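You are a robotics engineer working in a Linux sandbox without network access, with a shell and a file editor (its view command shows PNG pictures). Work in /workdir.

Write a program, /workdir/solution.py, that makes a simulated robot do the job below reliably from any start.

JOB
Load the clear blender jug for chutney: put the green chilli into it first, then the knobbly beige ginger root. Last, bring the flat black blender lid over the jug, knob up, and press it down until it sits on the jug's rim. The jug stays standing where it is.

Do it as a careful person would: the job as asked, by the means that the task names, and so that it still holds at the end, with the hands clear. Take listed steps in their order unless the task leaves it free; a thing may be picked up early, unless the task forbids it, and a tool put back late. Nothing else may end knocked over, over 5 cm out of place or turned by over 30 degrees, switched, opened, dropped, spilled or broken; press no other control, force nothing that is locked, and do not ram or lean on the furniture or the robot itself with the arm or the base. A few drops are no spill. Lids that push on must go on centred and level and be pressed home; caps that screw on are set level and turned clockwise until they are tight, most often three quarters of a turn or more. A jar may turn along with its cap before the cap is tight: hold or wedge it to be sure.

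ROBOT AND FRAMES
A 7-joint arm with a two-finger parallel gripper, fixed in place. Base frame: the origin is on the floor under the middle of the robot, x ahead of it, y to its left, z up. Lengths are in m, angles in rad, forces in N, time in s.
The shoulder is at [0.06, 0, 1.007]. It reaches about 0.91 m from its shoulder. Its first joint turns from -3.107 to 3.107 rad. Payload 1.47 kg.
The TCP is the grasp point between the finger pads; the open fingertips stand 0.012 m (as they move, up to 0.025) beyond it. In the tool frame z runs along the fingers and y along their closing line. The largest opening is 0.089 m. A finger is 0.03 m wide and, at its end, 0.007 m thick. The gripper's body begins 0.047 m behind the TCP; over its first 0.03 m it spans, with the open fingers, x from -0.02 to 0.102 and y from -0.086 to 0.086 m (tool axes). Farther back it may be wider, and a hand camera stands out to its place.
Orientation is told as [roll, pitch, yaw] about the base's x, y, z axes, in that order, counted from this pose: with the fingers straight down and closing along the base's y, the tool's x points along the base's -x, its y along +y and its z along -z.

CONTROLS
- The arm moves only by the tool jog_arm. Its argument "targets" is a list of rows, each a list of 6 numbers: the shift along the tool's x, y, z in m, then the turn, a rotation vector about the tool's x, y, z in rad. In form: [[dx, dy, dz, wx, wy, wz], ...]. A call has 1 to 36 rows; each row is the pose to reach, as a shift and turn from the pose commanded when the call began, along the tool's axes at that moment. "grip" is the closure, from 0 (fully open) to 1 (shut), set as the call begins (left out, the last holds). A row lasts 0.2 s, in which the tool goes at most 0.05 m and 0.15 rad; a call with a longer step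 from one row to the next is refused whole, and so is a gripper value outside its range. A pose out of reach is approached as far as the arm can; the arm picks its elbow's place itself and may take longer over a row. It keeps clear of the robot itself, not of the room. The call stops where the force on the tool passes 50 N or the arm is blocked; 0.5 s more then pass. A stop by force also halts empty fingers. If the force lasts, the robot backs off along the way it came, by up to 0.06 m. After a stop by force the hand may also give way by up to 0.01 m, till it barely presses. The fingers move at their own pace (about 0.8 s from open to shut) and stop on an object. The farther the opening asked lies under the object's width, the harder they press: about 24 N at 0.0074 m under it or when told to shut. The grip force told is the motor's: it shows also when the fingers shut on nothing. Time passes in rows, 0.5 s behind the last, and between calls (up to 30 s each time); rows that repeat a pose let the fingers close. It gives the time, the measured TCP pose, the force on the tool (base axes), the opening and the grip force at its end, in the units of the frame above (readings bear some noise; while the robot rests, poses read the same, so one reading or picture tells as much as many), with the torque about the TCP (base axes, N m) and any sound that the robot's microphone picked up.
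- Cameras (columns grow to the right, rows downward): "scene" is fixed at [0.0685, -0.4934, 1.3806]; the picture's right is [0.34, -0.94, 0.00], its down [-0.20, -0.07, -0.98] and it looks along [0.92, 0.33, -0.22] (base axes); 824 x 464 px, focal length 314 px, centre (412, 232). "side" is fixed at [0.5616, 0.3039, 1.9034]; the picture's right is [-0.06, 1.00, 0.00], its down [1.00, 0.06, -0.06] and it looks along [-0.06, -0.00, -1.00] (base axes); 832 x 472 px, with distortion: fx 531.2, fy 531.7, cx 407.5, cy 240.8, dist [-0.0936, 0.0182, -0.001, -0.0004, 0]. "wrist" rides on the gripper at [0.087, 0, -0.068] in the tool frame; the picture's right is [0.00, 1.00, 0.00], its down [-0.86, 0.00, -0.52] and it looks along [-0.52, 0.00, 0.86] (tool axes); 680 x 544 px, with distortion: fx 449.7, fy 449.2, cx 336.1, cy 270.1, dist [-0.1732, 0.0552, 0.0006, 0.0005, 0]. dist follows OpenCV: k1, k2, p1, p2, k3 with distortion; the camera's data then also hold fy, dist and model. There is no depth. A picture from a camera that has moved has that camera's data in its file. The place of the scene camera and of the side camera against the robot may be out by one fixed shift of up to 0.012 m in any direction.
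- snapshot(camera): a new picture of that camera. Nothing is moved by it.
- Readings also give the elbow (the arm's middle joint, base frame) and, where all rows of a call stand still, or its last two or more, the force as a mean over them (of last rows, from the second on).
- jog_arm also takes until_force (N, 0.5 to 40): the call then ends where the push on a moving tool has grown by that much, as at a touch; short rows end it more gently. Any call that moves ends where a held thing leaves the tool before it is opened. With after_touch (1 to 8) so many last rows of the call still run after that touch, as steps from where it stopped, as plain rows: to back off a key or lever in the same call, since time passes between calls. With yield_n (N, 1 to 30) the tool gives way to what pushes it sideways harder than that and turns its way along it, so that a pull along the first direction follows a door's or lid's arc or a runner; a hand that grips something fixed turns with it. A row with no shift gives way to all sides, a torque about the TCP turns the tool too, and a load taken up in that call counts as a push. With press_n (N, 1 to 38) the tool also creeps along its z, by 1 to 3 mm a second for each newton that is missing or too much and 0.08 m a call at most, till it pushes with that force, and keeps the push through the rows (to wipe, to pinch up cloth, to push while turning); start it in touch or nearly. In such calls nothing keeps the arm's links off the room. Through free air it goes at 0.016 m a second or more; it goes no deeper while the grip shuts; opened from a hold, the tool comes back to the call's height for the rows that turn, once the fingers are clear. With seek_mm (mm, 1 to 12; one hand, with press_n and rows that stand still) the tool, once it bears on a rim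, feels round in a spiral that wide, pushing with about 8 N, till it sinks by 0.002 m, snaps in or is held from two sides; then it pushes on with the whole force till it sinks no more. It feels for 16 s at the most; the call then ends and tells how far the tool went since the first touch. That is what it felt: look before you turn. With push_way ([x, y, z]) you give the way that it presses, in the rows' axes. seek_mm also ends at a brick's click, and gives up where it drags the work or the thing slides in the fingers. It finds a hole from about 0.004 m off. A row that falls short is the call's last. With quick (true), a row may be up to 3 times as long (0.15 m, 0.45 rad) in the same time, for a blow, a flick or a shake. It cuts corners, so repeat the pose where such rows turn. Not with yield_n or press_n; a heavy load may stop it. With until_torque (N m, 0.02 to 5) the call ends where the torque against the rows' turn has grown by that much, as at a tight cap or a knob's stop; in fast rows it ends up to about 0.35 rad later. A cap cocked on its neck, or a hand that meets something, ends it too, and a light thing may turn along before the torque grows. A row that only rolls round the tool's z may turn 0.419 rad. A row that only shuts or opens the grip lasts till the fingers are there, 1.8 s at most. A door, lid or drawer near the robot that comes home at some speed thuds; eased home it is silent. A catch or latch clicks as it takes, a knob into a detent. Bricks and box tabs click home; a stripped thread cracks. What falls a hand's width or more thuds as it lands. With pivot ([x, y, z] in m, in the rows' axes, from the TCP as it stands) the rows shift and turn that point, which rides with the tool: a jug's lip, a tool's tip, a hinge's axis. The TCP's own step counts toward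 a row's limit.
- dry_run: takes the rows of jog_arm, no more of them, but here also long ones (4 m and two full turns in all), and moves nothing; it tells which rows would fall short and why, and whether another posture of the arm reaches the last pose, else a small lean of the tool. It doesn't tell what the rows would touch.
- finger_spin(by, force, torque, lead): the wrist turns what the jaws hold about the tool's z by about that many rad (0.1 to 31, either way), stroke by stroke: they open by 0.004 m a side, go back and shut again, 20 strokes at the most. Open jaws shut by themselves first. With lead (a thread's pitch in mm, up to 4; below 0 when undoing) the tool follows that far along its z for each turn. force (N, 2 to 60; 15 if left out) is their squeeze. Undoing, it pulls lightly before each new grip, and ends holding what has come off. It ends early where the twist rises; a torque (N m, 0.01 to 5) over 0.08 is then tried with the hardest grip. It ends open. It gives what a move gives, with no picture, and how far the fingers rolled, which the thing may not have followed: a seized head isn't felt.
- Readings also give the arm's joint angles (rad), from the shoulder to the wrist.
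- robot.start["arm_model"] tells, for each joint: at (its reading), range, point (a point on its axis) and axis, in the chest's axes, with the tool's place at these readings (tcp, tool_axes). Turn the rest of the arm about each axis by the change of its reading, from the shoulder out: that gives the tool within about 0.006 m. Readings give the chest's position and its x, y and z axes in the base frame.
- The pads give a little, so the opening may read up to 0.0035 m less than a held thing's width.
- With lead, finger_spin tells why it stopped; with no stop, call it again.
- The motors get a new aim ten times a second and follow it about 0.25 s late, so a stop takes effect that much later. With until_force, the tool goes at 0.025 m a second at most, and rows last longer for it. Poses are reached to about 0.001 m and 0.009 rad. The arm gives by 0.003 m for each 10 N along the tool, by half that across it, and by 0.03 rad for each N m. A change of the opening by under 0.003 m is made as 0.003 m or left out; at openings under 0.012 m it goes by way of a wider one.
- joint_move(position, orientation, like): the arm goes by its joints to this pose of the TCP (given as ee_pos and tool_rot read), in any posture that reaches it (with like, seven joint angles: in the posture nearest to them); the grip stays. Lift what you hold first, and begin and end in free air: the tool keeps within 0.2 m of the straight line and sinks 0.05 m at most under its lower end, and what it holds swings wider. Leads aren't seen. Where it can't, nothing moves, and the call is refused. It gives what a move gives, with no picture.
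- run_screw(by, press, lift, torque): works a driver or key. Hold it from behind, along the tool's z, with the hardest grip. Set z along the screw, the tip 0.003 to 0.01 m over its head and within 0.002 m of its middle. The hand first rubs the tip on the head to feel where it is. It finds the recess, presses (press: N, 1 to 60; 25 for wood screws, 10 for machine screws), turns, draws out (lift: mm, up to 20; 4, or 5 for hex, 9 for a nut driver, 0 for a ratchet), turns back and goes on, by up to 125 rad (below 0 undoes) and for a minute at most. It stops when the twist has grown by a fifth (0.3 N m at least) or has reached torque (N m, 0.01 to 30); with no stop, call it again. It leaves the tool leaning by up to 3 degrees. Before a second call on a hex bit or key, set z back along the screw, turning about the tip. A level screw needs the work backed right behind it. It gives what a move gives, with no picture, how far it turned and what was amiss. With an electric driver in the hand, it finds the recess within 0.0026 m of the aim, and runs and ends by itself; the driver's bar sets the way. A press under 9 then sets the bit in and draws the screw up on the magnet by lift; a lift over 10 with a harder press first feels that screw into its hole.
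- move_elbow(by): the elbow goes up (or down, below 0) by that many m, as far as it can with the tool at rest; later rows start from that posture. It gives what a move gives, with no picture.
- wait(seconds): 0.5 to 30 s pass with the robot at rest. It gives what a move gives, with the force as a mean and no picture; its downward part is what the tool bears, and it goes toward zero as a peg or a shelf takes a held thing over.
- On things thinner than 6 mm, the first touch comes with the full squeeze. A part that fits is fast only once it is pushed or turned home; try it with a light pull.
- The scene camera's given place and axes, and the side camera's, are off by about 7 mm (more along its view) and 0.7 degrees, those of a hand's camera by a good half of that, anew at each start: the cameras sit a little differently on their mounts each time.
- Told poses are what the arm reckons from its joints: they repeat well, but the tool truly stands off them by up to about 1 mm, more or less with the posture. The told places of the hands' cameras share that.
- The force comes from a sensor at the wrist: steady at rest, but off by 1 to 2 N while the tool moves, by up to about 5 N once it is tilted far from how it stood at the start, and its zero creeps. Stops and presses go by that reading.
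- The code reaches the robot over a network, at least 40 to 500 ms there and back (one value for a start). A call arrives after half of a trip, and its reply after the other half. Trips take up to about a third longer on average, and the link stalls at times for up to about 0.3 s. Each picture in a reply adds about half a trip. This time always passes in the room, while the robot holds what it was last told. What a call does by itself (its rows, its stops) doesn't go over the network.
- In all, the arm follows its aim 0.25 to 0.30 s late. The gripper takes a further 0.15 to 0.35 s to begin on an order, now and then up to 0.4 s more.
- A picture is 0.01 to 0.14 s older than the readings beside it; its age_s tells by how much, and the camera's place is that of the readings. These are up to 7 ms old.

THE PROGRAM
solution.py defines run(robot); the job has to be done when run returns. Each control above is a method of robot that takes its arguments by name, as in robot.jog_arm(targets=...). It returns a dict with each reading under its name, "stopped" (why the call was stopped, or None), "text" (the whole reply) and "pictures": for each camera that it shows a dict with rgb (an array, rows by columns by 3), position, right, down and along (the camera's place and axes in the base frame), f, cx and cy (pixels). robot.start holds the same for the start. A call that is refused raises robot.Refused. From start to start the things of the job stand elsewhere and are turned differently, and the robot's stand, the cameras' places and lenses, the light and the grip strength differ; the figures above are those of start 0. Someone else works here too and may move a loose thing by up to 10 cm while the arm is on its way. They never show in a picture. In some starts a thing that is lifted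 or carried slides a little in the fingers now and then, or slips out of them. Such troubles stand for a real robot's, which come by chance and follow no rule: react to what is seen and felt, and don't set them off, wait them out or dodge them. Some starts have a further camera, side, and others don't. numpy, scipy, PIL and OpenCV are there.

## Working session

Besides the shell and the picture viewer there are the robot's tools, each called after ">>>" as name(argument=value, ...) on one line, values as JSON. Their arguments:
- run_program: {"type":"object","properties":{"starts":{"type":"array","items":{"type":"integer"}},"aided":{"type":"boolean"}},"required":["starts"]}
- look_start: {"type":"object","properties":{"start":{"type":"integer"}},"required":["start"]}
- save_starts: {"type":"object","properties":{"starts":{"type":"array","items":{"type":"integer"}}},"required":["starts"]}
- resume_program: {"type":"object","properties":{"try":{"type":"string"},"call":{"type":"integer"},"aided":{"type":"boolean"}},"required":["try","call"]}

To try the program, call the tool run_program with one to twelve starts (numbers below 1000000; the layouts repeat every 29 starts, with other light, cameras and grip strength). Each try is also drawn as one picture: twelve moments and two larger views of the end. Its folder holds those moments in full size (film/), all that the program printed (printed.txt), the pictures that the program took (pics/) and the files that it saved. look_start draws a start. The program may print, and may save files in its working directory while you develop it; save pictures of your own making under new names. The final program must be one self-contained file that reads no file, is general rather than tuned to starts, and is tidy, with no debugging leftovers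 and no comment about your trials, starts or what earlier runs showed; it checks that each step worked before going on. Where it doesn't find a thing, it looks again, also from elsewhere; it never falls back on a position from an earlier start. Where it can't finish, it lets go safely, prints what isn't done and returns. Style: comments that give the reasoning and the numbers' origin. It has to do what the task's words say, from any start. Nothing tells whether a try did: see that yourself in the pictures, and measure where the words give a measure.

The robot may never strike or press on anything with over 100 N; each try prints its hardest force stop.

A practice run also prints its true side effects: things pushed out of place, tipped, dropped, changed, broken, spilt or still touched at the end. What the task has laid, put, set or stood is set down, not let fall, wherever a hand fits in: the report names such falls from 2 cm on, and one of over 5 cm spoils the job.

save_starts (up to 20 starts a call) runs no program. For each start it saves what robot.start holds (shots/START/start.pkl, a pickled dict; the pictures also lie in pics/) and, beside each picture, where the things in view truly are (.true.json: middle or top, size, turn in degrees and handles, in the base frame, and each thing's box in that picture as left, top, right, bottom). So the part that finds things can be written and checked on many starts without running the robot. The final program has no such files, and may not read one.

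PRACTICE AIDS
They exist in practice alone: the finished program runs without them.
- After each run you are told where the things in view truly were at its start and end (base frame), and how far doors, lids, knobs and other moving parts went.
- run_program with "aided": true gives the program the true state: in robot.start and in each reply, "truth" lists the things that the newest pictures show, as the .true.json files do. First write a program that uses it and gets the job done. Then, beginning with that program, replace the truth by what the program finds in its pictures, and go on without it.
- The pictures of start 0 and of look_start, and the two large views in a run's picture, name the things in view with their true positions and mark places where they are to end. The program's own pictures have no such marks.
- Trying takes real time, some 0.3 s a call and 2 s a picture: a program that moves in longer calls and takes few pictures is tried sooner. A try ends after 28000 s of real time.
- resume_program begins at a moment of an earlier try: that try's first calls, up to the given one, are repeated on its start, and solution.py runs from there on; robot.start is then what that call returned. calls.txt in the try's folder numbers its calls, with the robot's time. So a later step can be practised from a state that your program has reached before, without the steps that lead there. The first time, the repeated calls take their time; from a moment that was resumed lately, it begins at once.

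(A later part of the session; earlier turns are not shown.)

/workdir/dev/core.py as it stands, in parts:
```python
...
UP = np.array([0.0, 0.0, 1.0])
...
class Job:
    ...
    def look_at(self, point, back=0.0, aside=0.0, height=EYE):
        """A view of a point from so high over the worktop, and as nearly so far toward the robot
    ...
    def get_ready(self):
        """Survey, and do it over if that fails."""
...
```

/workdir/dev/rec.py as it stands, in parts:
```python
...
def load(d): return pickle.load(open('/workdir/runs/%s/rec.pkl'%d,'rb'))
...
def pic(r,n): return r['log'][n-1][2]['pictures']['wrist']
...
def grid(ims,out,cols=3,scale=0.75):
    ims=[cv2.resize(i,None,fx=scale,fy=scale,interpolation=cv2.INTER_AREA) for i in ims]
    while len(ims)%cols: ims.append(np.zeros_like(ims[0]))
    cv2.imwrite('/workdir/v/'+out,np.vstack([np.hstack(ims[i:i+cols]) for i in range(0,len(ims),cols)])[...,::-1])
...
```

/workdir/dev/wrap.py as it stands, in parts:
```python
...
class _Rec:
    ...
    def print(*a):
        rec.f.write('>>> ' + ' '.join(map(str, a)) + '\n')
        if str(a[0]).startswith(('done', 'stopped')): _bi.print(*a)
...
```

>>> run_program(starts=[139,140,141,142,143,144,145,146,147], aided=false)

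```text
start 139: the program ran to its end; ended at 179 s after 90 calls; force stops 0; side effects: none; picture: runs/059_start139/film.png
truly, at the start (base frame, m): chilli middle [0.53, 0.272, 0.81], turned -25.0 degrees; blender jug middle [0.388, 0.43, 0.903], turned -100.0 degrees; ginger root middle [0.165, 0.523, 0.814], turned -31.0 degrees; blender lid middle [0.687, 0.07, 0.819], turned -36.0 degrees
truly, at the end (base frame, m): chilli middle [0.399, 0.464, 0.852], turned 25.0 degrees; blender jug middle [0.388, 0.43, 0.903], turned -100.0 degrees; ginger root middle [0.391, 0.448, 0.857], turned -132.0 degrees; blender lid middle [0.392, 0.455, 1.012], turned 11.0 degrees; right burner knob middle [0.61, 0.575, 0.881], turned to 0.0 degrees (shut 0.0, open 170.0)
truly, parts that move: right burner knob turns from 0 (shut) to 170 (open) degrees: 0 at the start, 0 to 0 on the way, 0 at the end; middle burner knob turns from 0 (shut) to 170 (open) degrees: 0 at the start, 0 to 0 on the way, 0 at the end; right pot cupboard door turns from 0 (shut) to 108 (open) degrees: 0 at the start, 0 to 0 on the way, 0 at the end; left pot cupboard door turns from 0 (shut) to 108 (open) degrees: 0 at the start, 0 to 0 on the way, 0 at the end; left burner knob turns from 0 (shut) to 170 (open) degrees: 0 at the start, 0 to 0 on the way, 0 at the end; top right drawers drawer slides from 0 (shut) to 475 (open) mm: 0 at the start, 0 to 0 on the way, 0 at the end; second right drawers drawer slides from 0 (shut) to 475 (open) mm: 0 at the start, 0 to 0 on the way, 0 at the end
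the chilli is in the jug
the ginger is in the jug
the lid sits on the jug's rim
done: the chilli and the ginger are in the jug and its lid is on

start 140: the program ran to its end; ended at 191 s after 111 calls; force stops 0; side effects: none; picture: runs/059_start140/film.png
truly, at the start (base frame, m): chilli middle [0.31, 0.376, 0.809], turned 92.0 degrees; blender jug middle [0.516, 0.323, 0.903], turned -5.0 degrees; ginger root middle [0.371, 0.609, 0.814], turned 68.0 degrees; blender lid middle [0.65, 0.131, 0.819], turned -139.0 degrees
truly, at the end (base frame, m): chilli middle [0.5, 0.329, 0.852], turned 19.0 degrees; blender jug middle [0.516, 0.322, 0.903], turned -5.0 degrees; ginger root middle [0.475, 0.331, 0.852], turned 58.0 degrees; blender lid middle [0.491, 0.324, 1.012], turned -117.0 degrees
truly, parts that move: right burner knob turns from 0 (shut) to 170 (open) degrees: 0 at the start, 0 to 0 on the way, 0 at the end; middle burner knob turns from 0 (shut) to 170 (open) degrees: 0 at the start, 0 to 0 on the way, 0 at the end; left pot cupboard door turns from 0 (shut) to 108 (open) degrees: 0 at the start, 0 to 0 on the way, 0 at the end; left burner knob turns from 0 (shut) to 170 (open) degrees: 0 at the start, 0 to 0 on the way, 0 at the end; top right drawers drawer slides from 0 (shut) to 475 (open) mm: 0 at the start, 0 to 0 on the way, 0 at the end; right pot cupboard door turns from 0 (shut) to 108 (open) degrees: 0 at the start, 0 to 0 on the way, 0 at the end; second right drawers drawer slides from 0 (shut) to 475 (open) mm: 0 at the start, 0 to 0 on the way, 0 at the end
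the chilli is in the jug
the ginger isn't where it was
a move was stopped: stopped in row 3: the held thing left the tool; the commanded pose is now the measured one
the ginger is in the jug
the lid sits on the jug's rim
done: the chilli and the ginger are in the jug and its lid is on

start 141: the program ran to its end; ended at 161 s after 101 calls; force stops 0; side effects: none; picture: runs/059_start141/film.png
truly, at the start (base frame, m): chilli middle [0.369, 0.252, 0.81], turned 157.0 degrees; blender jug middle [0.495, 0.324, 0.903], turned -50.0 degrees; ginger root middle [0.208, 0.434, 0.814], turned 11.0 degrees; blender lid middle [0.657, 0.038, 0.819], turned 74.0 degrees
truly, at the end (base frame, m): chilli middle [0.485, 0.324, 0.853], turned 168.0 degrees; blender jug middle [0.495, 0.324, 0.903], turned -50.0 degrees; ginger root middle [0.469, 0.356, 0.847], turned 9.0 degrees; blender lid middle [0.478, 0.343, 1.012], turned 115.0 degrees; tongs middle [0.735, 0.276, 0.815], turned -42.0 degrees; right burner knob middle [0.574, 0.54, 0.881], turned to 0.0 degrees (shut 0.0, open 170.0)
truly, parts that move: right burner knob turns from 0 (shut) to 170 (open) degrees: 0 at the start, 0 to 0 on the way, 0 at the end; middle burner knob turns from 0 (shut) to 170 (open) degrees: 0 at the start, 0 to 0 on the way, 0 at the end; left pot cupboard door turns from 0 (shut) to 108 (open) degrees: 0 at the start, 0 to 0 on the way, 0 at the end; right pot cupboard door turns from 0 (shut) to 108 (open) degrees: 0 at the start, 0 to 0 on the way, 0 at the end; left burner knob turns from 0 (shut) to 170 (open) degrees: 0 at the start, 0 to 0 on the way, 0 at the end; top right drawers drawer slides from 0 (shut) to 475 (open) mm: 0 at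 the start, 0 to 0 on the way, 0 at the end; second right drawers drawer slides from 0 (shut) to 475 (open) mm: 0 at the start, 0 to 0 on the way, 0 at the end
the chilli is in the jug
the ginger is in the jug
a move was stopped: stopped in row 3: the held thing left the tool; the commanded pose is now the measured one
the lid sits on the jug's rim
done: the chilli and the ginger are in the jug and its lid is on

start 142: the program ran to its end; ended at 161 s after 89 calls; force stops 0; side effects: none; picture: runs/059_start142/film.png
truly, at the start (base frame, m): chilli middle [0.372, 0.265, 0.81], turned 156.0 degrees; blender jug middle [0.519, 0.323, 0.903], turned -44.0 degrees; ginger root middle [0.228, 0.561, 0.814], turned 84.0 degrees; blender lid middle [0.678, 0.015, 0.819], turned 93.0 degrees
truly, at the end (base frame, m): chilli middle [0.51, 0.335, 0.851], turned 179.0 degrees; blender jug middle [0.519, 0.323, 0.903], turned -44.0 degrees; ginger root middle [0.492, 0.353, 0.852], turned 16.0 degrees; blender lid middle [0.501, 0.341, 1.012], turned 129.0 degrees; tongs middle [0.735, 0.276, 0.815], turned -42.0 degrees; right burner knob middle [0.574, 0.54, 0.881], turned to 0.0 degrees (shut 0.0, open 170.0); oil spoon middle [0.718, 0.364, 0.807], turned 127.0 degrees
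truly, parts that move: right burner knob turns from 0 (shut) to 170 (open) degrees: 0 at the start, 0 to 0 on the way, 0 at the end; middle burner knob turns from 0 (shut) to 170 (open) degrees: 0 at the start, 0 to 0 on the way, 0 at the end; left pot cupboard door turns from 0 (shut) to 108 (open) degrees: 0 at the start, 0 to 0 on the way, 0 at the end; right pot cupboard door turns from 0 (shut) to 108 (open) degrees: 0 at the start, 0 to 0 on the way, 0 at the end; left burner knob turns from 0 (shut) to 170 (open) degrees: 0 at the start, 0 to 0 on the way, 0 at the end; top right drawers drawer slides from 0 (shut) to 475 (open) mm: 0 at the start, 0 to 0 on the way, 0 at the end; second right drawers drawer slides from 0 (shut) to 475 (open) mm: 0 at the start, 0 to 0 on the way, 0 at the end; kitchen scale tare button slides from 0 (shut) to 2 (open) mm: -0 at the start, -0 to -0 on the way, -0 at the end
the chilli is in the jug
the ginger is in the jug
the lid sits on the jug's rim
done: the chilli and the ginger are in the jug and its lid is on

start 143: the program ran to its end; ended at 181 s after 103 calls; force stops 0; side effects: none; picture: runs/059_start143/film.png
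truly, at the start (base frame, m): chilli middle [0.501, 0.146, 0.81], turned -136.0 degrees; blender jug middle [0.555, 0.308, 0.903], turned -45.0 degrees; ginger root middle [0.409, 0.395, 0.814], turned 16.0 degrees; blender lid middle [0.672, 0.062, 0.819], turned 34.0 degrees
truly, at the end (base frame, m): chilli middle [0.547, 0.338, 0.851], turned 177.0 degrees; blender jug middle [0.555, 0.308, 0.903], turned -45.0 degrees; ginger root middle [0.519, 0.335, 0.856], turned 54.0 degrees; blender lid middle [0.537, 0.325, 1.012], turned 71.0 degrees; tongs middle [0.735, 0.276, 0.815], turned -42.0 degrees; oil spoon middle [0.718, 0.364, 0.807], turned 127.0 degrees; right burner knob middle [0.574, 0.54, 0.881], turned to 0.0 degrees (shut 0.0, open 170.0)
truly, parts that move: right burner knob turns from 0 (shut) to 170 (open) degrees: 0 at the start, 0 to 0 on the way, 0 at the end; middle burner knob turns from 0 (shut) to 170 (open) degrees: 0 at the start, 0 to 0 on the way, 0 at the end; right pot cupboard door turns from 0 (shut) to 108 (open) degrees: 0 at the start, 0 to 0 on the way, 0 at the end; left pot cupboard door turns from 0 (shut) to 108 (open) degrees: 0 at the start, 0 to 0 on the way, 0 at the end; top right drawers drawer slides from 0 (shut) to 475 (open) mm: 0 at the start, 0 to 0 on the way, 0 at the end; second right drawers drawer slides from 0 (shut) to 475 (open) mm: 0 at the start, 0 to 0 on the way, 0 at the end; kitchen scale tare button slides from 0 (shut) to 2 (open) mm: -0 at the start, -0 to -0 on the way, -0 at the end
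the chilli is in the jug
the ginger is in the jug
the fingers didn't close on the lid's knob
the lid sits on the jug's rim
done: the chilli and the ginger are in the jug and its lid is on

start 144: the program ran to its end; ended at 224 s after 127 calls; force stops 0; side effects: none; picture: runs/059_start144/film.png
truly, at the start (base frame, m): chilli middle [0.762, 0.163, 0.81], turned 145.0 degrees; blender jug middle [0.59, 0.272, 0.903], turned -45.0 degrees; ginger root middle [0.368, 0.464, 0.814], turned 115.0 degrees; blender lid middle [0.735, -0.033, 0.819], turned 5.0 degrees
truly, at the end (base frame, m): chilli middle [0.581, 0.283, 0.851], turned 177.0 degrees; blender jug middle [0.59, 0.272, 0.903], turned -45.0 degrees; ginger root middle [0.565, 0.303, 0.852], turned 12.0 degrees; blender lid middle [0.572, 0.29, 1.012], turned 38.0 degrees; tongs middle [0.772, 0.241, 0.815], turned -42.0 degrees; oil spoon middle [0.753, 0.329, 0.807], turned 127.0 degrees; right burner knob middle [0.61, 0.505, 0.881], turned to 0.0 degrees (shut 0.0, open 170.0)
truly, parts that move: right burner knob turns from 0 (shut) to 170 (open) degrees: 0 at the start, 0 to 0 on the way, 0 at the end; middle burner knob turns from 0 (shut) to 170 (open) degrees: 0 at the start, 0 to 0 on the way, 0 at the end; spice rack drawer slides from 0 (shut) to 70 (open) mm: 0 at the start, 0 to 0 on the way, 0 at the end; top right drawers drawer slides from 0 (shut) to 475 (open) mm: 0 at the start, 0 to 0 on the way, 0 at the end; left burner knob turns from 0 (shut) to 170 (open) degrees: 0 at the start, 0 to 0 on the way, 0 at the end; left pot cupboard door turns from 0 (shut) to 108 (open) degrees: 0 at the start, 0 to 0 on the way, 0 at the end; second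 right drawers drawer slides from 0 (shut) to 475 (open) mm: 0 at the start, 0 to 0 on the way, 0 at the end; right pot cupboard door turns from 0 (shut) to 108 (open) degrees: 0 at the start, 0 to 0 on the way, 0 at the end
the fingers didn't come down on both sides of the chilli
the fingers didn't come down on both sides of the chilli
the chilli is in the jug
the ginger is in the jug
the lid sits on the jug's rim
done: the chilli and the ginger are in the jug and its lid is on

start 145: the program ran to its end; ended at 162 s after 88 calls; force stops 0; side effects: none; picture: runs/059_start145/film.png
truly, at the start (base frame, m): chilli middle [0.745, 0.221, 0.81], turned -31.0 degrees; blender jug middle [0.626, 0.379, 0.903], turned -45.0 degrees; ginger root middle [0.441, 0.494, 0.814], turned 120.0 degrees; blender lid middle [0.651, 0.137, 0.819], turned 133.0 degrees
truly, at the end (base frame, m): chilli middle [0.617, 0.399, 0.852], turned 5.0 degrees; blender jug middle [0.626, 0.379, 0.903], turned -45.0 degrees; ginger root middle [0.604, 0.386, 0.857], turned 6.0 degrees; blender lid middle [0.609, 0.398, 1.012], turned 156.0 degrees; tongs middle [0.806, 0.347, 0.815], turned -42.0 degrees; oil spoon middle [0.788, 0.435, 0.807], turned 127.0 degrees; right burner knob middle [0.645, 0.611, 0.881], turned to 0.0 degrees (shut 0.0, open 170.0)
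truly, parts that move: right burner knob turns from 0 (shut) to 170 (open) degrees: 0 at the start, 0 to 0 on the way, 0 at the end; top right drawers drawer slides from 0 (shut) to 475 (open) mm: 0 at the start, 0 to 0 on the way, 0 at the end; middle burner knob turns from 0 (shut) to 170 (open) degrees: 0 at the start, 0 to 0 on the way, 0 at the end; left pot cupboard door turns from 0 (shut) to 108 (open) degrees: 0 at the start, 0 to 0 on the way, 0 at the end; right pot cupboard door turns from 0 (shut) to 108 (open) degrees: 0 at the start, 0 to 0 on the way, 0 at the end
the chilli is in the jug
the ginger is in the jug
the lid sits on the jug's rim
done: the chilli and the ginger are in the jug and its lid is on

start 146: the program ran to its end; ended at 171 s after 90 calls; force stops 0; side effects: none; picture: runs/059_start146/film.png
truly, at the start (base frame, m): chilli middle [0.471, 0.412, 0.81], turned 110.0 degrees; blender jug middle [0.626, 0.308, 0.903], turned -45.0 degrees; ginger root middle [0.209, 0.479, 0.814], turned -54.0 degrees; blender lid middle [0.74, 0.07, 0.819], turned 136.0 degrees
truly, at the end (base frame, m): chilli middle [0.618, 0.323, 0.853], turned 6.0 degrees; blender jug middle [0.626, 0.308, 0.903], turned -45.0 degrees; ginger root middle [0.601, 0.34, 0.851], turned -146.0 degrees; blender lid middle [0.608, 0.325, 1.012], turned 165.0 degrees; tongs middle [0.806, 0.276, 0.815], turned -42.0 degrees; oil spoon middle [0.788, 0.364, 0.807], turned 127.0 degrees
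truly, parts that move: right burner knob turns from 0 (shut) to 170 (open) degrees: 0 at the start, 0 to 0 on the way, 0 at the end; middle burner knob turns from 0 (shut) to 170 (open) degrees: 0 at the start, 0 to 0 on the way, 0 at the end; left pot cupboard door turns from 0 (shut) to 108 (open) degrees: 0 at the start, 0 to 0 on the way, 0 at the end; left burner knob turns from 0 (shut) to 170 (open) degrees: 0 at the start, 0 to 0 on the way, 0 at the end; top right drawers drawer slides from 0 (shut) to 475 (open) mm: 0 at the start, 0 to 0 on the way, 0 at the end; kitchen scale tare button slides from 0 (shut) to 2 (open) mm: -0 at the start, -0 to -0 on the way, -0 at the end; second right drawers drawer slides from 0 (shut) to 475 (open) mm: 0 at the start, 0 to 0 on the way, 0 at the end; right pot cupboard door turns from 0 (shut) to 108 (open) degrees: 0 at the start, 0 to 0 on the way, 0 at the end
the chilli is in the jug
the ginger is in the jug
the lid sits on the jug's rim
done: the chilli and the ginger are in the jug and its lid is on

start 147: the program ran to its end; ended at 148 s after 89 calls; force stops 0; side effects: none; picture: runs/059_start147/film.png
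truly, at the start (base frame, m): chilli middle [0.565, 0.205, 0.81], turned -151.0 degrees; blender jug middle [0.563, 0.395, 0.903], turned -47.0 degrees; ginger root middle [0.3, 0.508, 0.814], turned -71.0 degrees; blender lid middle [0.713, 0.142, 0.819], turned -160.0 degrees
truly, at the end (base frame, m): chilli middle [0.553, 0.396, 0.852], turned 170.0 degrees; blender jug middle [0.563, 0.395, 0.903], turned -47.0 degrees; ginger root middle [0.541, 0.425, 0.85], turned -162.0 degrees; blender lid middle [0.545, 0.413, 1.012], turned -132.0 degrees; tongs middle [0.806, 0.347, 0.815], turned -42.0 degrees; right burner knob middle [0.645, 0.611, 0.881], turned to 0.0 degrees (shut 0.0, open 170.0)
truly, parts that move: right burner knob turns from 0 (shut) to 170 (open) degrees: 0 at the start, 0 to 0 on the way, 0 at the end; right pot cupboard door turns from 0 (shut) to 108 (open) degrees: 0 at the start, 0 to 0 on the way, 0 at the end; middle burner knob turns from 0 (shut) to 170 (open) degrees: 0 at the start, 0 to 0 on the way, 0 at the end; left pot cupboard door turns from 0 (shut) to 108 (open) degrees: 0 at the start, 0 to 0 on the way, 0 at the end; left burner knob turns from 0 (shut) to 170 (open) degrees: 0 at the start, 0 to 0 on the way, 0 at the end; top right drawers drawer slides from 0 (shut) to 475 (open) mm: 0 at the start, 0 to 0 on the way, 0 at the end; second right drawers drawer slides from 0 (shut) to 475 (open) mm: 0 at the start, 0 to 0 on the way, 0 at the end
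the chilli is in the jug
the ginger is in the jug
the lid sits on the jug's rim
done: the chilli and the ginger are in the jug and its lid is on
```

```bash
cd /workdir/dev && cat > t29.py <<'EOF'
from rec import *
ims=[]
for d,a,b in (('059_start143',-9,-3),('053_start111',16,22)):
    fs=sorted(glob.glob('/workdir/runs/%s/pics/*wrist.png'%d))
    for f in fs[a:b]:
        im=cv2.imread(f)[...,::-1]; im=np.ascontiguousarray((255*(im/255.)**0.7).astype(np.uint8))
        cv2.putText(im,d[-3:]+' '+f[-13:-10],(5,50),0,1.8,(255,255,0),4); ims.append(im)
grid(ims,'a.png',6,0.36)
EOF
python t29.py
```

```text
(no output)
```

View /workdir/v/a.png

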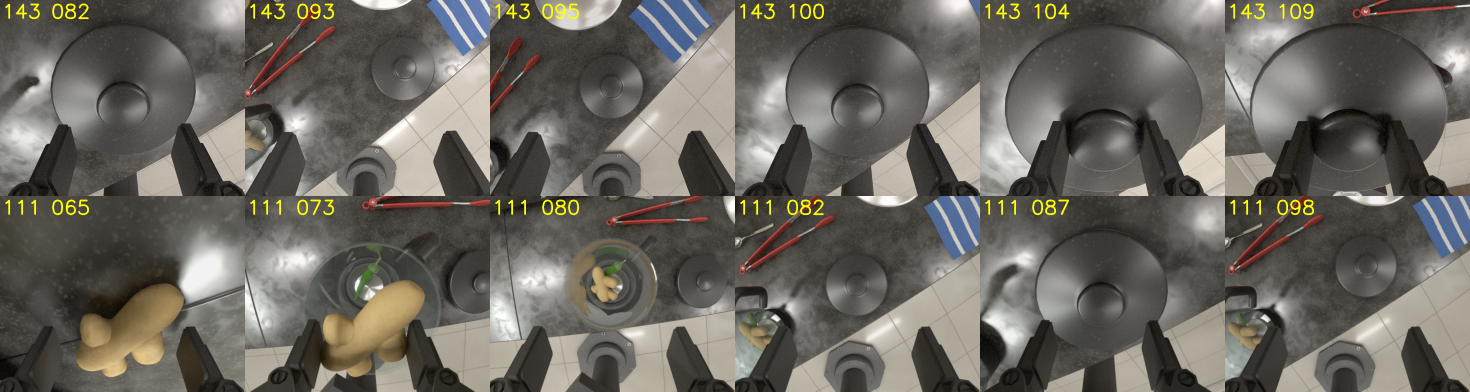

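>>> run_program(starts=[148,149,150,151,152,153,154,155,156,157], aided=false)

```text
start 148: the program ran to its end; ended at 156 s after 89 calls; force stops 0; side effects: none; picture: runs/060_start148/film.png
truly, at the start (base frame, m): chilli middle [0.619, 0.282, 0.81], turned 143.0 degrees; blender jug middle [0.447, 0.398, 0.903], turned 133.0 degrees; ginger root middle [0.314, 0.58, 0.814], turned 141.0 degrees; blender lid middle [0.633, 0.117, 0.819], turned -48.0 degrees
truly, at the end (base frame, m): chilli middle [0.477, 0.37, 0.85], turned -165.0 degrees; blender jug middle [0.447, 0.398, 0.903], turned 133.0 degrees; ginger root middle [0.461, 0.393, 0.849], turned -164.0 degrees; blender lid middle [0.463, 0.38, 1.012], turned -14.0 degrees; right burner knob middle [0.574, 0.54, 0.881], turned to 0.0 degrees (shut 0.0, open 170.0); tongs middle [0.735, 0.276, 0.815], turned -42.0 degrees; oil spoon middle [0.718, 0.364, 0.807], turned 127.0 degrees
truly, parts that move: right burner knob turns from 0 (shut) to 170 (open) degrees: 0 at the start, 0 to 0 on the way, 0 at the end; middle burner knob turns from 0 (shut) to 170 (open) degrees: 0 at the start, 0 to 0 on the way, 0 at the end; spice rack drawer slides from 0 (shut) to 70 (open) mm: 0 at the start, 0 to 0 on the way, 0 at the end; left burner knob turns from 0 (shut) to 170 (open) degrees: 0 at the start, 0 to 0 on the way, 0 at the end; top right drawers drawer slides from 0 (shut) to 475 (open) mm: 0 at the start, 0 to 0 on the way, 0 at the end; right pot cupboard door turns from 0 (shut) to 108 (open) degrees: 0 at the start, 0 to 0 on the way, 0 at the end
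the chilli is in the jug
the ginger is in the jug
the lid sits on the jug's rim
done: the chilli and the ginger are in the jug and its lid is on

start 149: the program ran to its end; ended at 205 s after 101 calls; force stops 0; side effects: none; picture: runs/060_start149/film.png
truly, at the start (base frame, m): chilli middle [0.416, 0.199, 0.81], turned 146.0 degrees; blender jug middle [0.555, 0.308, 0.903], turned -45.0 degrees; ginger root middle [0.291, 0.392, 0.814], turned 119.0 degrees; blender lid middle [0.679, 0.021, 0.819], turned 111.0 degrees
truly, at the end (base frame, m): chilli middle [0.538, 0.292, 0.861], turned 160.0 degrees; blender jug middle [0.555, 0.308, 0.903], turned -45.0 degrees; ginger root middle [0.537, 0.334, 0.845], turned 154.0 degrees; blender lid middle [0.538, 0.326, 1.012], turned 140.0 degrees; tongs middle [0.735, 0.276, 0.815], turned -42.0 degrees; oil spoon middle [0.718, 0.364, 0.807], turned 127.0 degrees; right burner knob middle [0.575, 0.54, 0.881], turned to 0.0 degrees (shut 0.0, open 170.0)
truly, parts that move: right burner knob turns from 0 (shut) to 170 (open) degrees: 0 at the start, 0 to 0 on the way, 0 at the end; middle burner knob turns from 0 (shut) to 170 (open) degrees: 0 at the start, 0 to 0 on the way, 0 at the end; right pot cupboard door turns from 0 (shut) to 108 (open) degrees: 0 at the start, 0 to 0 on the way, 0 at the end; left pot cupboard door turns from 0 (shut) to 108 (open) degrees: 0 at the start, 0 to 0 on the way, 0 at the end; top right drawers drawer slides from 0 (shut) to 475 (open) mm: 0 at the start, 0 to 0 on the way, 0 at the end; second right drawers drawer slides from 0 (shut) to 475 (open) mm: 0 at the start, 0 to 0 on the way, 0 at the end; kitchen scale tare button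 slides from 0 (shut) to 2 (open) mm: -0 at the start, -0 to -0 on the way, -0 at the end
the chilli is in the jug
a move was stopped: stopped in row 3: the held thing left the tool; the commanded pose is now the measured one
the ginger is in the jug
the lid sits on the jug's rim
done: the chilli and the ginger are in the jug and its lid is on

start 150: the program ran to its end; ended at 190 s after 102 calls; force stops 0; side effects: none; picture: runs/060_start150/film.png
truly, at the start (base frame, m): chilli middle [0.409, 0.226, 0.81], turned -8.0 degrees; blender jug middle [0.402, 0.462, 0.903], turned 134.0 degrees; ginger root middle [0.271, 0.354, 0.814], turned -85.0 degrees; blender lid middle [0.648, 0.023, 0.819], turned 92.0 degrees
truly, at the end (base frame, m): chilli middle [0.431, 0.443, 0.854], turned 27.0 degrees; blender jug middle [0.402, 0.462, 0.903], turned 134.0 degrees; ginger root middle [0.405, 0.449, 0.85], turned -113.0 degrees; blender lid middle [0.419, 0.445, 1.012], turned 135.0 degrees; right burner knob middle [0.539, 0.575, 0.881], turned to 0.0 degrees (shut 0.0, open 170.0); tongs middle [0.7, 0.311, 0.815], turned -42.0 degrees; oil spoon middle [0.682, 0.4, 0.807], turned 127.0 degrees
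truly, parts that move: right burner knob turns from 0 (shut) to 170 (open) degrees: 0 at the start, 0 to 0 on the way, 0 at the end; middle burner knob turns from 0 (shut) to 170 (open) degrees: 0 at the start, 0 to 0 on the way, 0 at the end; right pot cupboard door turns from 0 (shut) to 108 (open) degrees: 0 at the start, 0 to 0 on the way, 0 at the end; left pot cupboard door turns from 0 (shut) to 108 (open) degrees: 0 at the start, 0 to 0 on the way, 0 at the end
the chilli is in the jug
a move was stopped: stopped in row 3: the held thing left the tool; the commanded pose is now the measured one
the ginger is in the jug
the lid sits on the jug's rim
done: the chilli and the ginger are in the jug and its lid is on

start 151: the program ran to its end; ended at 182 s after 103 calls; force stops 0; side effects: none; picture: runs/060_start151/film.png
truly, at the start (base frame, m): chilli middle [0.423, 0.19, 0.81], turned 143.0 degrees; blender jug middle [0.577, 0.266, 0.903], turned -48.0 degrees; ginger root middle [0.455, 0.424, 0.814], turned -83.0 degrees; blender lid middle [0.652, 0.03, 0.819], turned 158.0 degrees
truly, at the end (base frame, m): chilli middle [0.562, 0.254, 0.859], turned -21.0 degrees; blender jug middle [0.577, 0.266, 0.903], turned -48.0 degrees; ginger root middle [0.559, 0.295, 0.849], turned -152.0 degrees; blender lid middle [0.561, 0.284, 1.012], turned -175.0 degrees; tongs middle [0.735, 0.276, 0.815], turned -42.0 degrees
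truly, parts that move: right burner knob turns from 0 (shut) to 170 (open) degrees: 0 at the start, 0 to 0 on the way, 0 at the end; middle burner knob turns from 0 (shut) to 170 (open) degrees: 0 at the start, 0 to 0 on the way, 0 at the end; right pot cupboard door turns from 0 (shut) to 108 (open) degrees: 0 at the start, 0 to 0 on the way, 0 at the end; left pot cupboard door turns from 0 (shut) to 108 (open) degrees: 0 at the start, 0 to 0 on the way, 0 at the end; top right drawers drawer slides from 0 (shut) to 475 (open) mm: 0 at the start, 0 to 0 on the way, 0 at the end; second right drawers drawer slides from 0 (shut) to 475 (open) mm: 0 at the start, 0 to 0 on the way, 0 at the end
a move was stopped: stopped in row 3: the held thing left the tool; the commanded pose is now the measured one
the chilli is in the jug
the ginger is in the jug
the lid sits on the jug's rim
done: the chilli and the ginger are in the jug and its lid is on

start 152: the program ran to its end; ended at 200 s after 89 calls; force stops 0; side effects: none; picture: runs/060_start152/film.png
truly, at the start (base frame, m): chilli middle [0.462, 0.26, 0.81], turned 139.0 degrees; blender jug middle [0.59, 0.343, 0.903], turned -45.0 degrees; ginger root middle [0.35, 0.648, 0.814], turned -160.0 degrees; blender lid middle [0.667, 0.083, 0.819], turned 165.0 degrees
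truly, at the end (base frame, m): chilli middle [0.577, 0.376, 0.851], turned -158.0 degrees; blender jug middle [0.59, 0.343, 0.903], turned -45.0 degrees; ginger root middle [0.567, 0.356, 0.855], turned 53.0 degrees; blender lid middle [0.572, 0.361, 1.012], turned -168.0 degrees; tongs middle [0.771, 0.311, 0.815], turned -42.0 degrees; oil spoon middle [0.753, 0.4, 0.807], turned 127.0 degrees; right burner knob middle [0.61, 0.575, 0.881], turned to 0.0 degrees (shut 0.0, open 170.0)
truly, parts that move: right burner knob turns from 0 (shut) to 170 (open) degrees: 0 at the start, 0 to 0 on the way, 0 at the end; middle burner knob turns from 0 (shut) to 170 (open) degrees: 0 at the start, 0 to 0 on the way, 0 at the end; left pot cupboard door turns from 0 (shut) to 108 (open) degrees: 0 at the start, 0 to 0 on the way, 0 at the end; right pot cupboard door turns from 0 (shut) to 108 (open) degrees: 0 at the start, 0 to 0 on the way, 0 at the end; left burner knob turns from 0 (shut) to 170 (open) degrees: 0 at the start, 0 to 0 on the way, 0 at the end; top right drawers drawer slides from 0 (shut) to 475 (open) mm: 0 at the start, 0 to 0 on the way, 0 at the end; second right drawers drawer slides from 0 (shut) to 475 (open) mm: 0 at the start, 0 to 0 on the way, 0 at the end
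the chilli is in the jug
the ginger is in the jug
the lid sits on the jug's rim
done: the chilli and the ginger are in the jug and its lid is on

start 153: the program ran to its end; ended at 163 s after 88 calls; force stops 0; side effects: none; picture: runs/060_start153/film.png
truly, at the start (base frame, m): chilli middle [0.395, 0.397, 0.81], turned -61.0 degrees; blender jug middle [0.59, 0.343, 0.903], turned -45.0 degrees; ginger root middle [0.276, 0.489, 0.814], turned -70.0 degrees; blender lid middle [0.718, 0.038, 0.819], turned 124.0 degrees
truly, at the end (base frame, m): chilli middle [0.575, 0.337, 0.856], turned 162.0 degrees; blender jug middle [0.59, 0.343, 0.903], turned -45.0 degrees; ginger root middle [0.567, 0.364, 0.85], turned 142.0 degrees; blender lid middle [0.573, 0.361, 1.012], turned 156.0 degrees; tongs middle [0.771, 0.311, 0.815], turned -42.0 degrees; oil spoon middle [0.753, 0.4, 0.807], turned 127.0 degrees; right burner knob middle [0.61, 0.575, 0.881], turned to 0.0 degrees (shut 0.0, open 170.0)
truly, parts that move: right burner knob turns from 0 (shut) to 170 (open) degrees: 0 at the start, 0 to 0 on the way, 0 at the end; middle burner knob turns from 0 (shut) to 170 (open) degrees: 0 at the start, 0 to 0 on the way, 0 at the end; left pot cupboard door turns from 0 (shut) to 108 (open) degrees: 0 at the start, 0 to 0 on the way, 0 at the end; left burner knob turns from 0 (shut) to 170 (open) degrees: 0 at the start, 0 to 0 on the way, 0 at the end; top right drawers drawer slides from 0 (shut) to 475 (open) mm: 0 at the start, 0 to 0 on the way, 0 at the end; second right drawers drawer slides from 0 (shut) to 475 (open) mm: 0 at the start, 0 to 0 on the way, 0 at the end; right pot cupboard door turns from 0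 (shut) to 108 (open) degrees: 0 at the start, 0 to 0 on the way, 0 at the end; kitchen scale tare button slides from 0 (shut) to 2 (open) mm: -0 at the start, -0 to -0 on the way, -0 at the end
the chilli is in the jug
the ginger is in the jug
the lid sits on the jug's rim
done: the chilli and the ginger are in the jug and its lid is on

start 154: the program ran to its end; ended at 249 s after 142 calls; force stops 0; side effects: none; picture: runs/060_start154/film.png
truly, at the start (base frame, m): chilli middle [0.537, 0.166, 0.81], turned 124.0 degrees; blender jug middle [0.59, 0.343, 0.903], turned -45.0 degrees; ginger root middle [0.314, 0.453, 0.814], turned 160.0 degrees; blender lid middle [0.701, 0.051, 0.819], turned -179.0 degrees
truly, at the end (base frame, m): chilli middle [0.586, 0.352, 0.85], turned -163.0 degrees; blender jug middle [0.59, 0.343, 0.903], turned -45.0 degrees; ginger root middle [0.568, 0.36, 0.854], turned 9.0 degrees; blender lid middle [0.572, 0.361, 1.012], turned -160.0 degrees; tongs middle [0.771, 0.311, 0.815], turned -42.0 degrees; oil spoon middle [0.753, 0.4, 0.807], turned 127.0 degrees; right burner knob middle [0.61, 0.575, 0.881], turned to 0.0 degrees (shut 0.0, open 170.0)
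truly, parts that move: right burner knob turns from 0 (shut) to 170 (open) degrees: 0 at the start, 0 to 0 on the way, 0 at the end; middle burner knob turns from 0 (shut) to 170 (open) degrees: 0 at the start, 0 to 0 on the way, 0 at the end; right pot cupboard door turns from 0 (shut) to 108 (open) degrees: 0 at the start, 0 to 0 on the way, 0 at the end; left pot cupboard door turns from 0 (shut) to 108 (open) degrees: 0 at the start, 0 to 0 on the way, 0 at the end; left burner knob turns from 0 (shut) to 170 (open) degrees: 0 at the start, 0 to 0 on the way, 0 at the end; top right drawers drawer slides from 0 (shut) to 475 (open) mm: 0 at the start, 0 to 0 on the way, 0 at the end; second right drawers drawer slides from 0 (shut) to 475 (open) mm: 0 at the start, 0 to 0 on the way, 0 at the end
the chilli is in the jug
a move was stopped: stopped in row 3: the held thing left the tool; the commanded pose is now the measured one
the ginger is in the jug
a move was stopped: stopped in row 10: the held thing left the tool; the commanded pose is now the measured one
a move was stopped: stopped in row 3: the held thing left the tool; the commanded pose is now the measured one
the lid's plug didn't go in
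the lid sits on the jug's rim
done: the chilli and the ginger are in the jug and its lid is on

start 155: the program ran to its end; ended at 151 s after 89 calls; force stops 0; side effects: none; picture: runs/060_start155/film.png
truly, at the start (base frame, m): chilli middle [0.459, 0.146, 0.809], turned -14.0 degrees; blender jug middle [0.555, 0.308, 0.903], turned -45.0 degrees; ginger root middle [0.344, 0.354, 0.814], turned 2.0 degrees; blender lid middle [0.666, 0.068, 0.819], turned -163.0 degrees
truly, at the end (base frame, m): chilli middle [0.553, 0.318, 0.854], turned 38.0 degrees; blender jug middle [0.555, 0.308, 0.903], turned -45.0 degrees; ginger root middle [0.521, 0.338, 0.846], turned 71.0 degrees; blender lid middle [0.537, 0.325, 1.012], turned -131.0 degrees; tongs middle [0.735, 0.276, 0.815], turned -42.0 degrees; oil spoon middle [0.718, 0.364, 0.807], turned 127.0 degrees; right burner knob middle [0.575, 0.54, 0.881], turned to 0.0 degrees (shut 0.0, open 170.0)
truly, parts that move: right burner knob turns from 0 (shut) to 170 (open) degrees: 0 at the start, 0 to 0 on the way, 0 at the end; middle burner knob turns from 0 (shut) to 170 (open) degrees: 0 at the start, 0 to 0 on the way, 0 at the end; right pot cupboard door turns from 0 (shut) to 108 (open) degrees: 0 at the start, 0 to 0 on the way, 0 at the end; left pot cupboard door turns from 0 (shut) to 108 (open) degrees: 0 at the start, 0 to 0 on the way, 0 at the end; top right drawers drawer slides from 0 (shut) to 475 (open) mm: 0 at the start, 0 to 0 on the way, 0 at the end; second right drawers drawer slides from 0 (shut) to 475 (open) mm: 0 at the start, 0 to 0 on the way, 0 at the end; kitchen scale tare button slides from 0 (shut) to 2 (open) mm: -0 at the start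, -0 to -0 on the way, -0 at the end
the chilli is in the jug
the ginger is in the jug
the lid sits on the jug's rim
done: the chilli and the ginger are in the jug and its lid is on

start 156: the program ran to its end; ended at 214 s after 118 calls; force stops 0; side effects: none; picture: runs/060_start156/film.png
truly, at the start (base frame, m): chilli middle [0.484, 0.186, 0.81], turned 113.0 degrees; blender jug middle [0.508, 0.331, 0.903], turned 134.0 degrees; ginger root middle [0.278, 0.477, 0.814], turned 143.0 degrees; blender lid middle [0.672, 0.157, 0.819], turned 51.0 degrees
truly, at the end (base frame, m): chilli middle [0.537, 0.323, 0.851], turned 177.0 degrees; blender jug middle [0.508, 0.331, 0.903], turned 134.0 degrees; ginger root middle [0.522, 0.307, 0.855], turned 11.0 degrees; blender lid middle [0.525, 0.313, 1.012], turned 71.0 degrees
truly, parts that move: right burner knob turns from 0 (shut) to 170 (open) degrees: 0 at the start, 0 to 0 on the way, 0 at the end; middle burner knob turns from 0 (shut) to 170 (open) degrees: 0 at the start, 0 to 0 on the way, 0 at the end; right pot cupboard door turns from 0 (shut) to 108 (open) degrees: 0 at the start, 0 to 0 on the way, 0 at the end; left pot cupboard door turns from 0 (shut) to 108 (open) degrees: 0 at the start, 0 to 0 on the way, 0 at the end; left burner knob turns from 0 (shut) to 170 (open) degrees: 0 at the start, 0 to 0 on the way, 0 at the end; top right drawers drawer slides from 0 (shut) to 475 (open) mm: 0 at the start, 0 to 0 on the way, 0 at the end; spice rack drawer slides from 0 (shut) to 70 (open) mm: 0 at the start, 0 to 0 on the way, 0 at the end
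the chilli is in the jug
the ginger is in the jug
the jug may have been moved
looking for the jug
the lid sits on the jug's rim
done: the chilli and the ginger are in the jug and its lid is on

start 157: the program ran to its end; ended at 193 s after 89 calls; force stops 0; side effects: mixer lid was not pressed home; picture: runs/060_start157/film.png
truly, at the start (base frame, m): chilli middle [0.319, 0.393, 0.81], turned 127.0 degrees; blender jug middle [0.555, 0.379, 0.903], turned -45.0 degrees; ginger root middle [0.259, 0.675, 0.814], turned -93.0 degrees; blender lid middle [0.644, 0.106, 0.819], turned 171.0 degrees
truly, at the end (base frame, m): chilli middle [0.549, 0.392, 0.854], turned 12.0 degrees; blender jug middle [0.555, 0.379, 0.903], turned -45.0 degrees; ginger root middle [0.522, 0.385, 0.857], turned -57.0 degrees; blender lid middle [0.619, 0.169, 0.819], turned 163.0 degrees; tongs middle [0.735, 0.347, 0.815], turned -42.0 degrees; oil spoon middle [0.718, 0.435, 0.807], turned 127.0 degrees
truly, parts that move: right burner knob turns from 0 (shut) to 170 (open) degrees: 0 at the start, 0 to 0 on the way, 0 at the end; middle burner knob turns from 0 (shut) to 170 (open) degrees: 0 at the start, 0 to 0 on the way, 0 at the end; left pot cupboard door turns from 0 (shut) to 108 (open) degrees: 0 at the start, 0 to 0 on the way, 0 at the end; left burner knob turns from 0 (shut) to 170 (open) degrees: 0 at the start, 0 to 0 on the way, 0 at the end; top right drawers drawer slides from 0 (shut) to 475 (open) mm: 0 at the start, 0 to 0 on the way, 0 at the end; right pot cupboard door turns from 0 (shut) to 108 (open) degrees: 0 at the start, 0 to 0 on the way, 0 at the end; second right drawers drawer slides from 0 (shut) to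 475 (open) mm: 0 at the start, 0 to 0 on the way, 0 at the end
the chilli is in the jug
the ginger is in the jug
a move was stopped: stopped in row 14: the held thing left the tool; the commanded pose is now the measured one
stopped, because the lid lies upside down; not done: press the lid onto the jug
```

View /workdir/runs/060_start157/film.png

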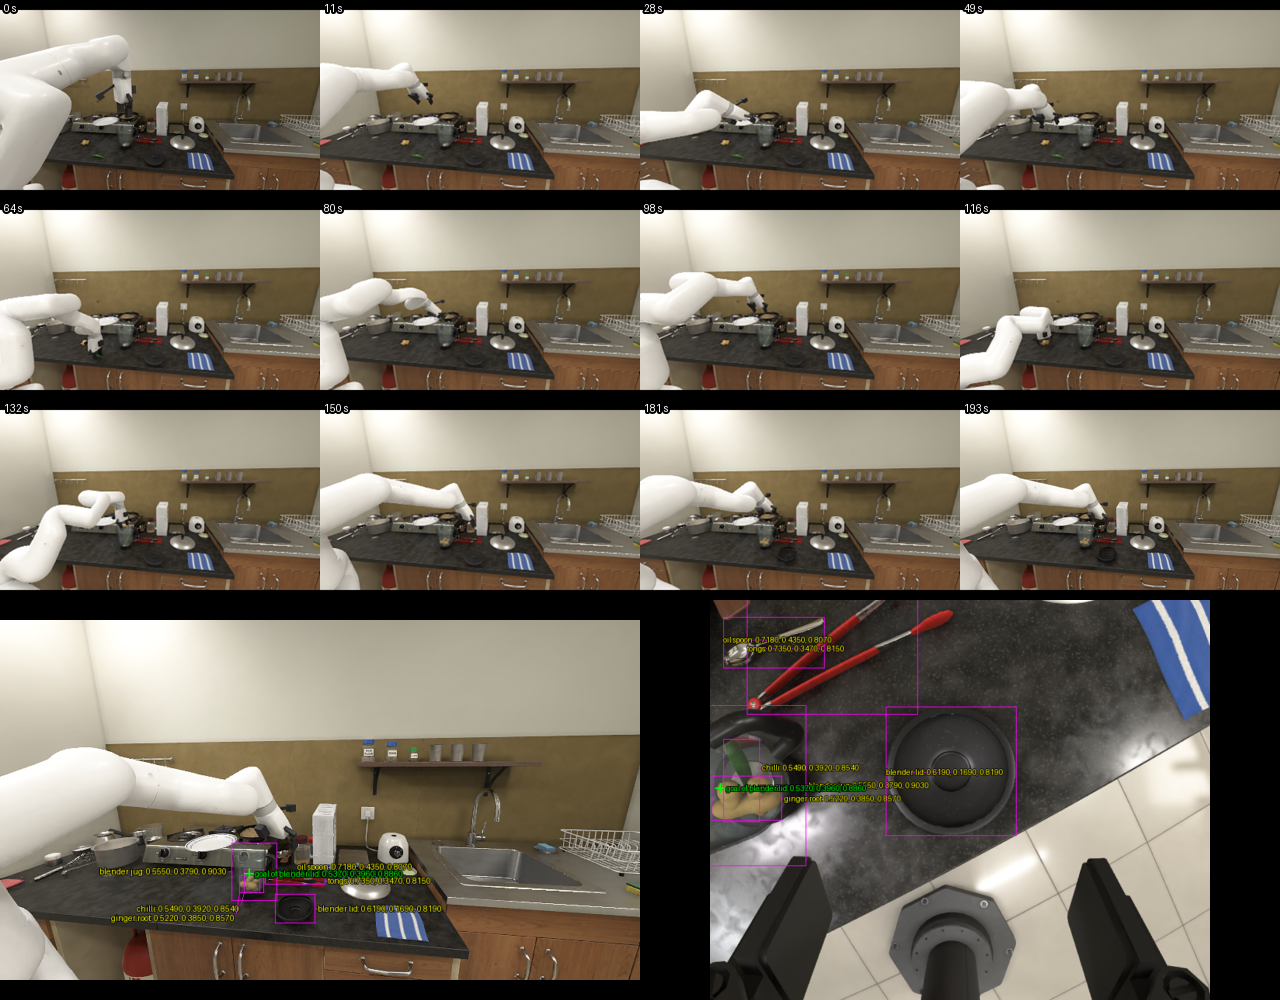

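```bash
cd /workdir/runs/060_start157 && tail -22 calls.txt | tr '\n' ';'; ls pics | tail -14 | tr '\n' ' '
```

```text
68 154.6 s jog_arm;69 157.6 s jog_arm;70 160.0 s jog_arm;71 160.4 s snapshot;72 162.7 s jog_arm;73 163.4 s dry_run;74 167.3 s jog_arm;75 169.2 s wait;76 171.2 s jog_arm;77 173.4 s jog_arm;78 175.0 s jog_arm;79 175.4 s snapshot;80 177.5 s jog_arm;81 177.9 s snapshot;82 180.5 s jog_arm;83 181.0 s snapshot;84 185.4 s jog_arm;85 185.8 s snapshot;86 188.6 s jog_arm;87 189.0 s snapshot;88 191.3 s wait;89 192.8 s jog_arm;087_wrist.json 087_wrist.png 092_wrist.json 092_wrist.png 101_wrist.json 101_wrist.png 103_wrist.json 103_wrist.png 106_wrist.json 106_wrist.png 108_wrist.json 108_wrist.png 110_wrist.json 110_wrist.png 
```

```bash
cd /workdir/dev && cat > hook_look.py <<'EOF'


def run(robot):
    job = Job(robot); job.get_ready()
    place = job.places['lid']
    print('lid', place, job.top)
    view = job.look_at(place)
    for back, h in ((0, 0.2), (0.15, 0.17), (0.2, 0.11), (0.25, 0.09)):
        try: job.look_at(place + 0.02 * UP, back=back, height=h)
        except Setback as s: print(s)
    job.look_at(place)
EOF
cat core.py hook_look.py wrap.py > ../solution.py
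```

```text
(no output)
```

>>> resume_program(try="060_start157", call=89, aided=true)

```text
start 157: the program crashed; ended at 255 s after 27 calls; force stops 1, the hardest at 89 N; side effects: none; picture: runs/061_start157/film.png
truly, at the start (base frame, m): chilli middle [0.319, 0.393, 0.81], turned 127.0 degrees; blender jug middle [0.555, 0.379, 0.903], turned -45.0 degrees; ginger root middle [0.259, 0.675, 0.814], turned -93.0 degrees; blender lid middle [0.644, 0.106, 0.819], turned 171.0 degrees
truly, at the end (base frame, m): chilli middle [0.549, 0.392, 0.854], turned 12.0 degrees; blender jug middle [0.555, 0.379, 0.903], turned -45.0 degrees; ginger root middle [0.522, 0.385, 0.857], turned -57.0 degrees; blender lid middle [0.636, 0.172, 0.819], turned 148.0 degrees; tongs middle [0.735, 0.347, 0.815], turned -42.0 degrees; oil spoon middle [0.718, 0.435, 0.807], turned 127.0 degrees; right pot cupboard door middle [0.533, 0.159, 0.458], turned to 0.0 degrees (shut 0.0, open 108.0); steel pan lid middle [0.976, 0.128, 0.832], turned -45.0 degrees; dish cloth middle [0.888, -0.105, 0.801], its own corners [[0.772, -0.102, 0.801], [0.881, -0.217, 0.801], [0.999, -0.11, 0.801], [0.89, 0.006, 0.801]], 100% lying open; top right drawers drawer middle [0.948, 0.029, 0.688], slid to 0.0 (shut 0.0, open 0.475); wooden spatula middle [0.799, 0.525, 0.869], turned -133.0 degrees
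truly, parts that move: right burner knob turns from 0 (shut) to 170 (open) degrees: 0 at the start, 0 to 0 on the way, 0 at the end; middle burner knob turns from 0 (shut) to 170 (open) degrees: 0 at the start, 0 to 0 on the way, 0 at the end; left pot cupboard door turns from 0 (shut) to 108 (open) degrees: 0 at the start, 0 to 0 on the way, 0 at the end; left burner knob turns from 0 (shut) to 170 (open) degrees: 0 at the start, 0 to 0 on the way, 0 at the end; top right drawers drawer slides from 0 (shut) to 475 (open) mm: 0 at the start, 0 to 0 on the way, 0 at the end; right pot cupboard door turns from 0 (shut) to 108 (open) degrees: 0 at the start, 0 to 0 on the way, 0 at the end; second right drawers drawer slides from 0 (shut) to 475 (open) mm: 0 at the start, 0 to 0 on the way, 0 at the end
Traceback (most recent call last):
  File "solution.py", line 1812, in run
    try: _run(rec)
         ~~~~^^^^^
  File "solution.py", line 1778, in run
    job.look_at(place)
    ~~~~~~~~~~~^^^^^^^
  File "solution.py", line 1057, in look_at
    self.go(pose)
    ~~~~~~~^^^^^^
  File "solution.py", line 1018, in go
    raise Setback("there is no clear way for the hand")
<run_path>.Setback: there is no clear way for the hand
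```

```bash
cd /workdir && cp dev/core_v12.py solution.py && cd dev && sed -n 18,30p ../runs/061_start157/log.txt | cut -c1-210; python - <<'EOF'
from rec import *
r=load('061_start157')
ns=[i+1 for i,l in enumerate(r['log']) if l[0]=='snapshot'][8:]
print(ns)
ims=[]
for n in ns[1:3]:
    im=pic(r,n)['rgb']; ims.append(np.ascontiguousarray((255*(im/255.)**0.55).astype(np.uint8)))
grid(ims,'a.png',2,1)
EOF
```

```text
>>> lid [0.61590174 0.16773439 0.79974248] 0.7997424799360175
18 jog_ {'targets': 22} 242.0 [0.5722,0.1548,1.0994] [-0.002,0.49,-2.849] F[0.0,-0.5,0.0] gap 0.0883 q[0.9,-0.2,-0.6,2.0,-0.2,0.8,0.1]   
19 join  244.0 [0.5729,0.1547,1.0983] [0.003,0.483,-2.843] F[-0.1,-0.5,0.1] gap 0.0883 q[0.3,-0.2,0.0,2.0,0.0,0.8,-0.0]   
20 snap   chi[0.549,0.392,0.854]/12.0/140 jug[0.555,0.379,0.903]/-45.0/0 gin[0.522,0.385,0.857]/-57.0/57 lid[0.619,0.169,0.819]/163.0/180
21 jog_ {'targets': 6} 246.9 [0.5722,0.1547,0.8993] [-0.002,0.485,-2.853] F[-0.3,-0.6,-0.1] gap 0.0883 q[0.3,0.1,0.0,2.4,-0.0,0.2,0.0]   
22 snap   chi[0.549,0.392,0.854]/12.0/140 jug[0.555,0.379,0.903]/-45.0/0 gin[0.522,0.385,0.857]/-57.0/57 lid[0.619,0.169,0.819]/163.0/180
23 jog_ {'targets': 3} 249.2 [0.5637,0.1527,0.8632] [-0.002,0.681,-2.853] F[-0.1,-0.5,0.2] gap 0.0883 q[0.4,0.2,-0.1,2.6,-0.0,-0.3,0.1]   
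24 snap   chi[0.549,0.392,0.854]/12.0/140 jug[0.555,0.379,0.903]/-45.0/0 gin[0.522,0.385,0.857]/-57.0/57 lid[0.619,0.169,0.819]/163.0/180
25 jog_ {'targets': 7} 252.2 [0.5613,0.151,0.8173] [0.009,1.341,-2.838] F[-7.2,-2.9,17.7] gap 0.0893 q[0.3,0.9,-0.0,2.5,0.0,-1.5,0.0]   
26 jog_ {'targets': 2} 253.6 [0.5615,0.1511,0.8173] [0.007,1.337,-2.84] F[-14.8,-4.9,34.1] gap 0.0893 q[0.3,0.9,-0.0,2.5,0.0,-1.5,0.0]   
>>> the arm fell short of a pose
27 jog_ {'targets': 3} 255.0 [0.5628,0.1487,0.8168] [0.033,1.401,-2.826] F[0.7,-1.5,2.3] gap 0.088 q[0.4,1.0,-0.1,2.4,0.0,-1.6,0.1] stopped in row 2: the force on the tool passed its limit at 89 N (the readings
>>> a move was stopped: stopped in row 2: the force on the tool passed its limit at 89 N (the readings are from after the stop); the commanded pose is now the measured one
[20, 22, 24]
```

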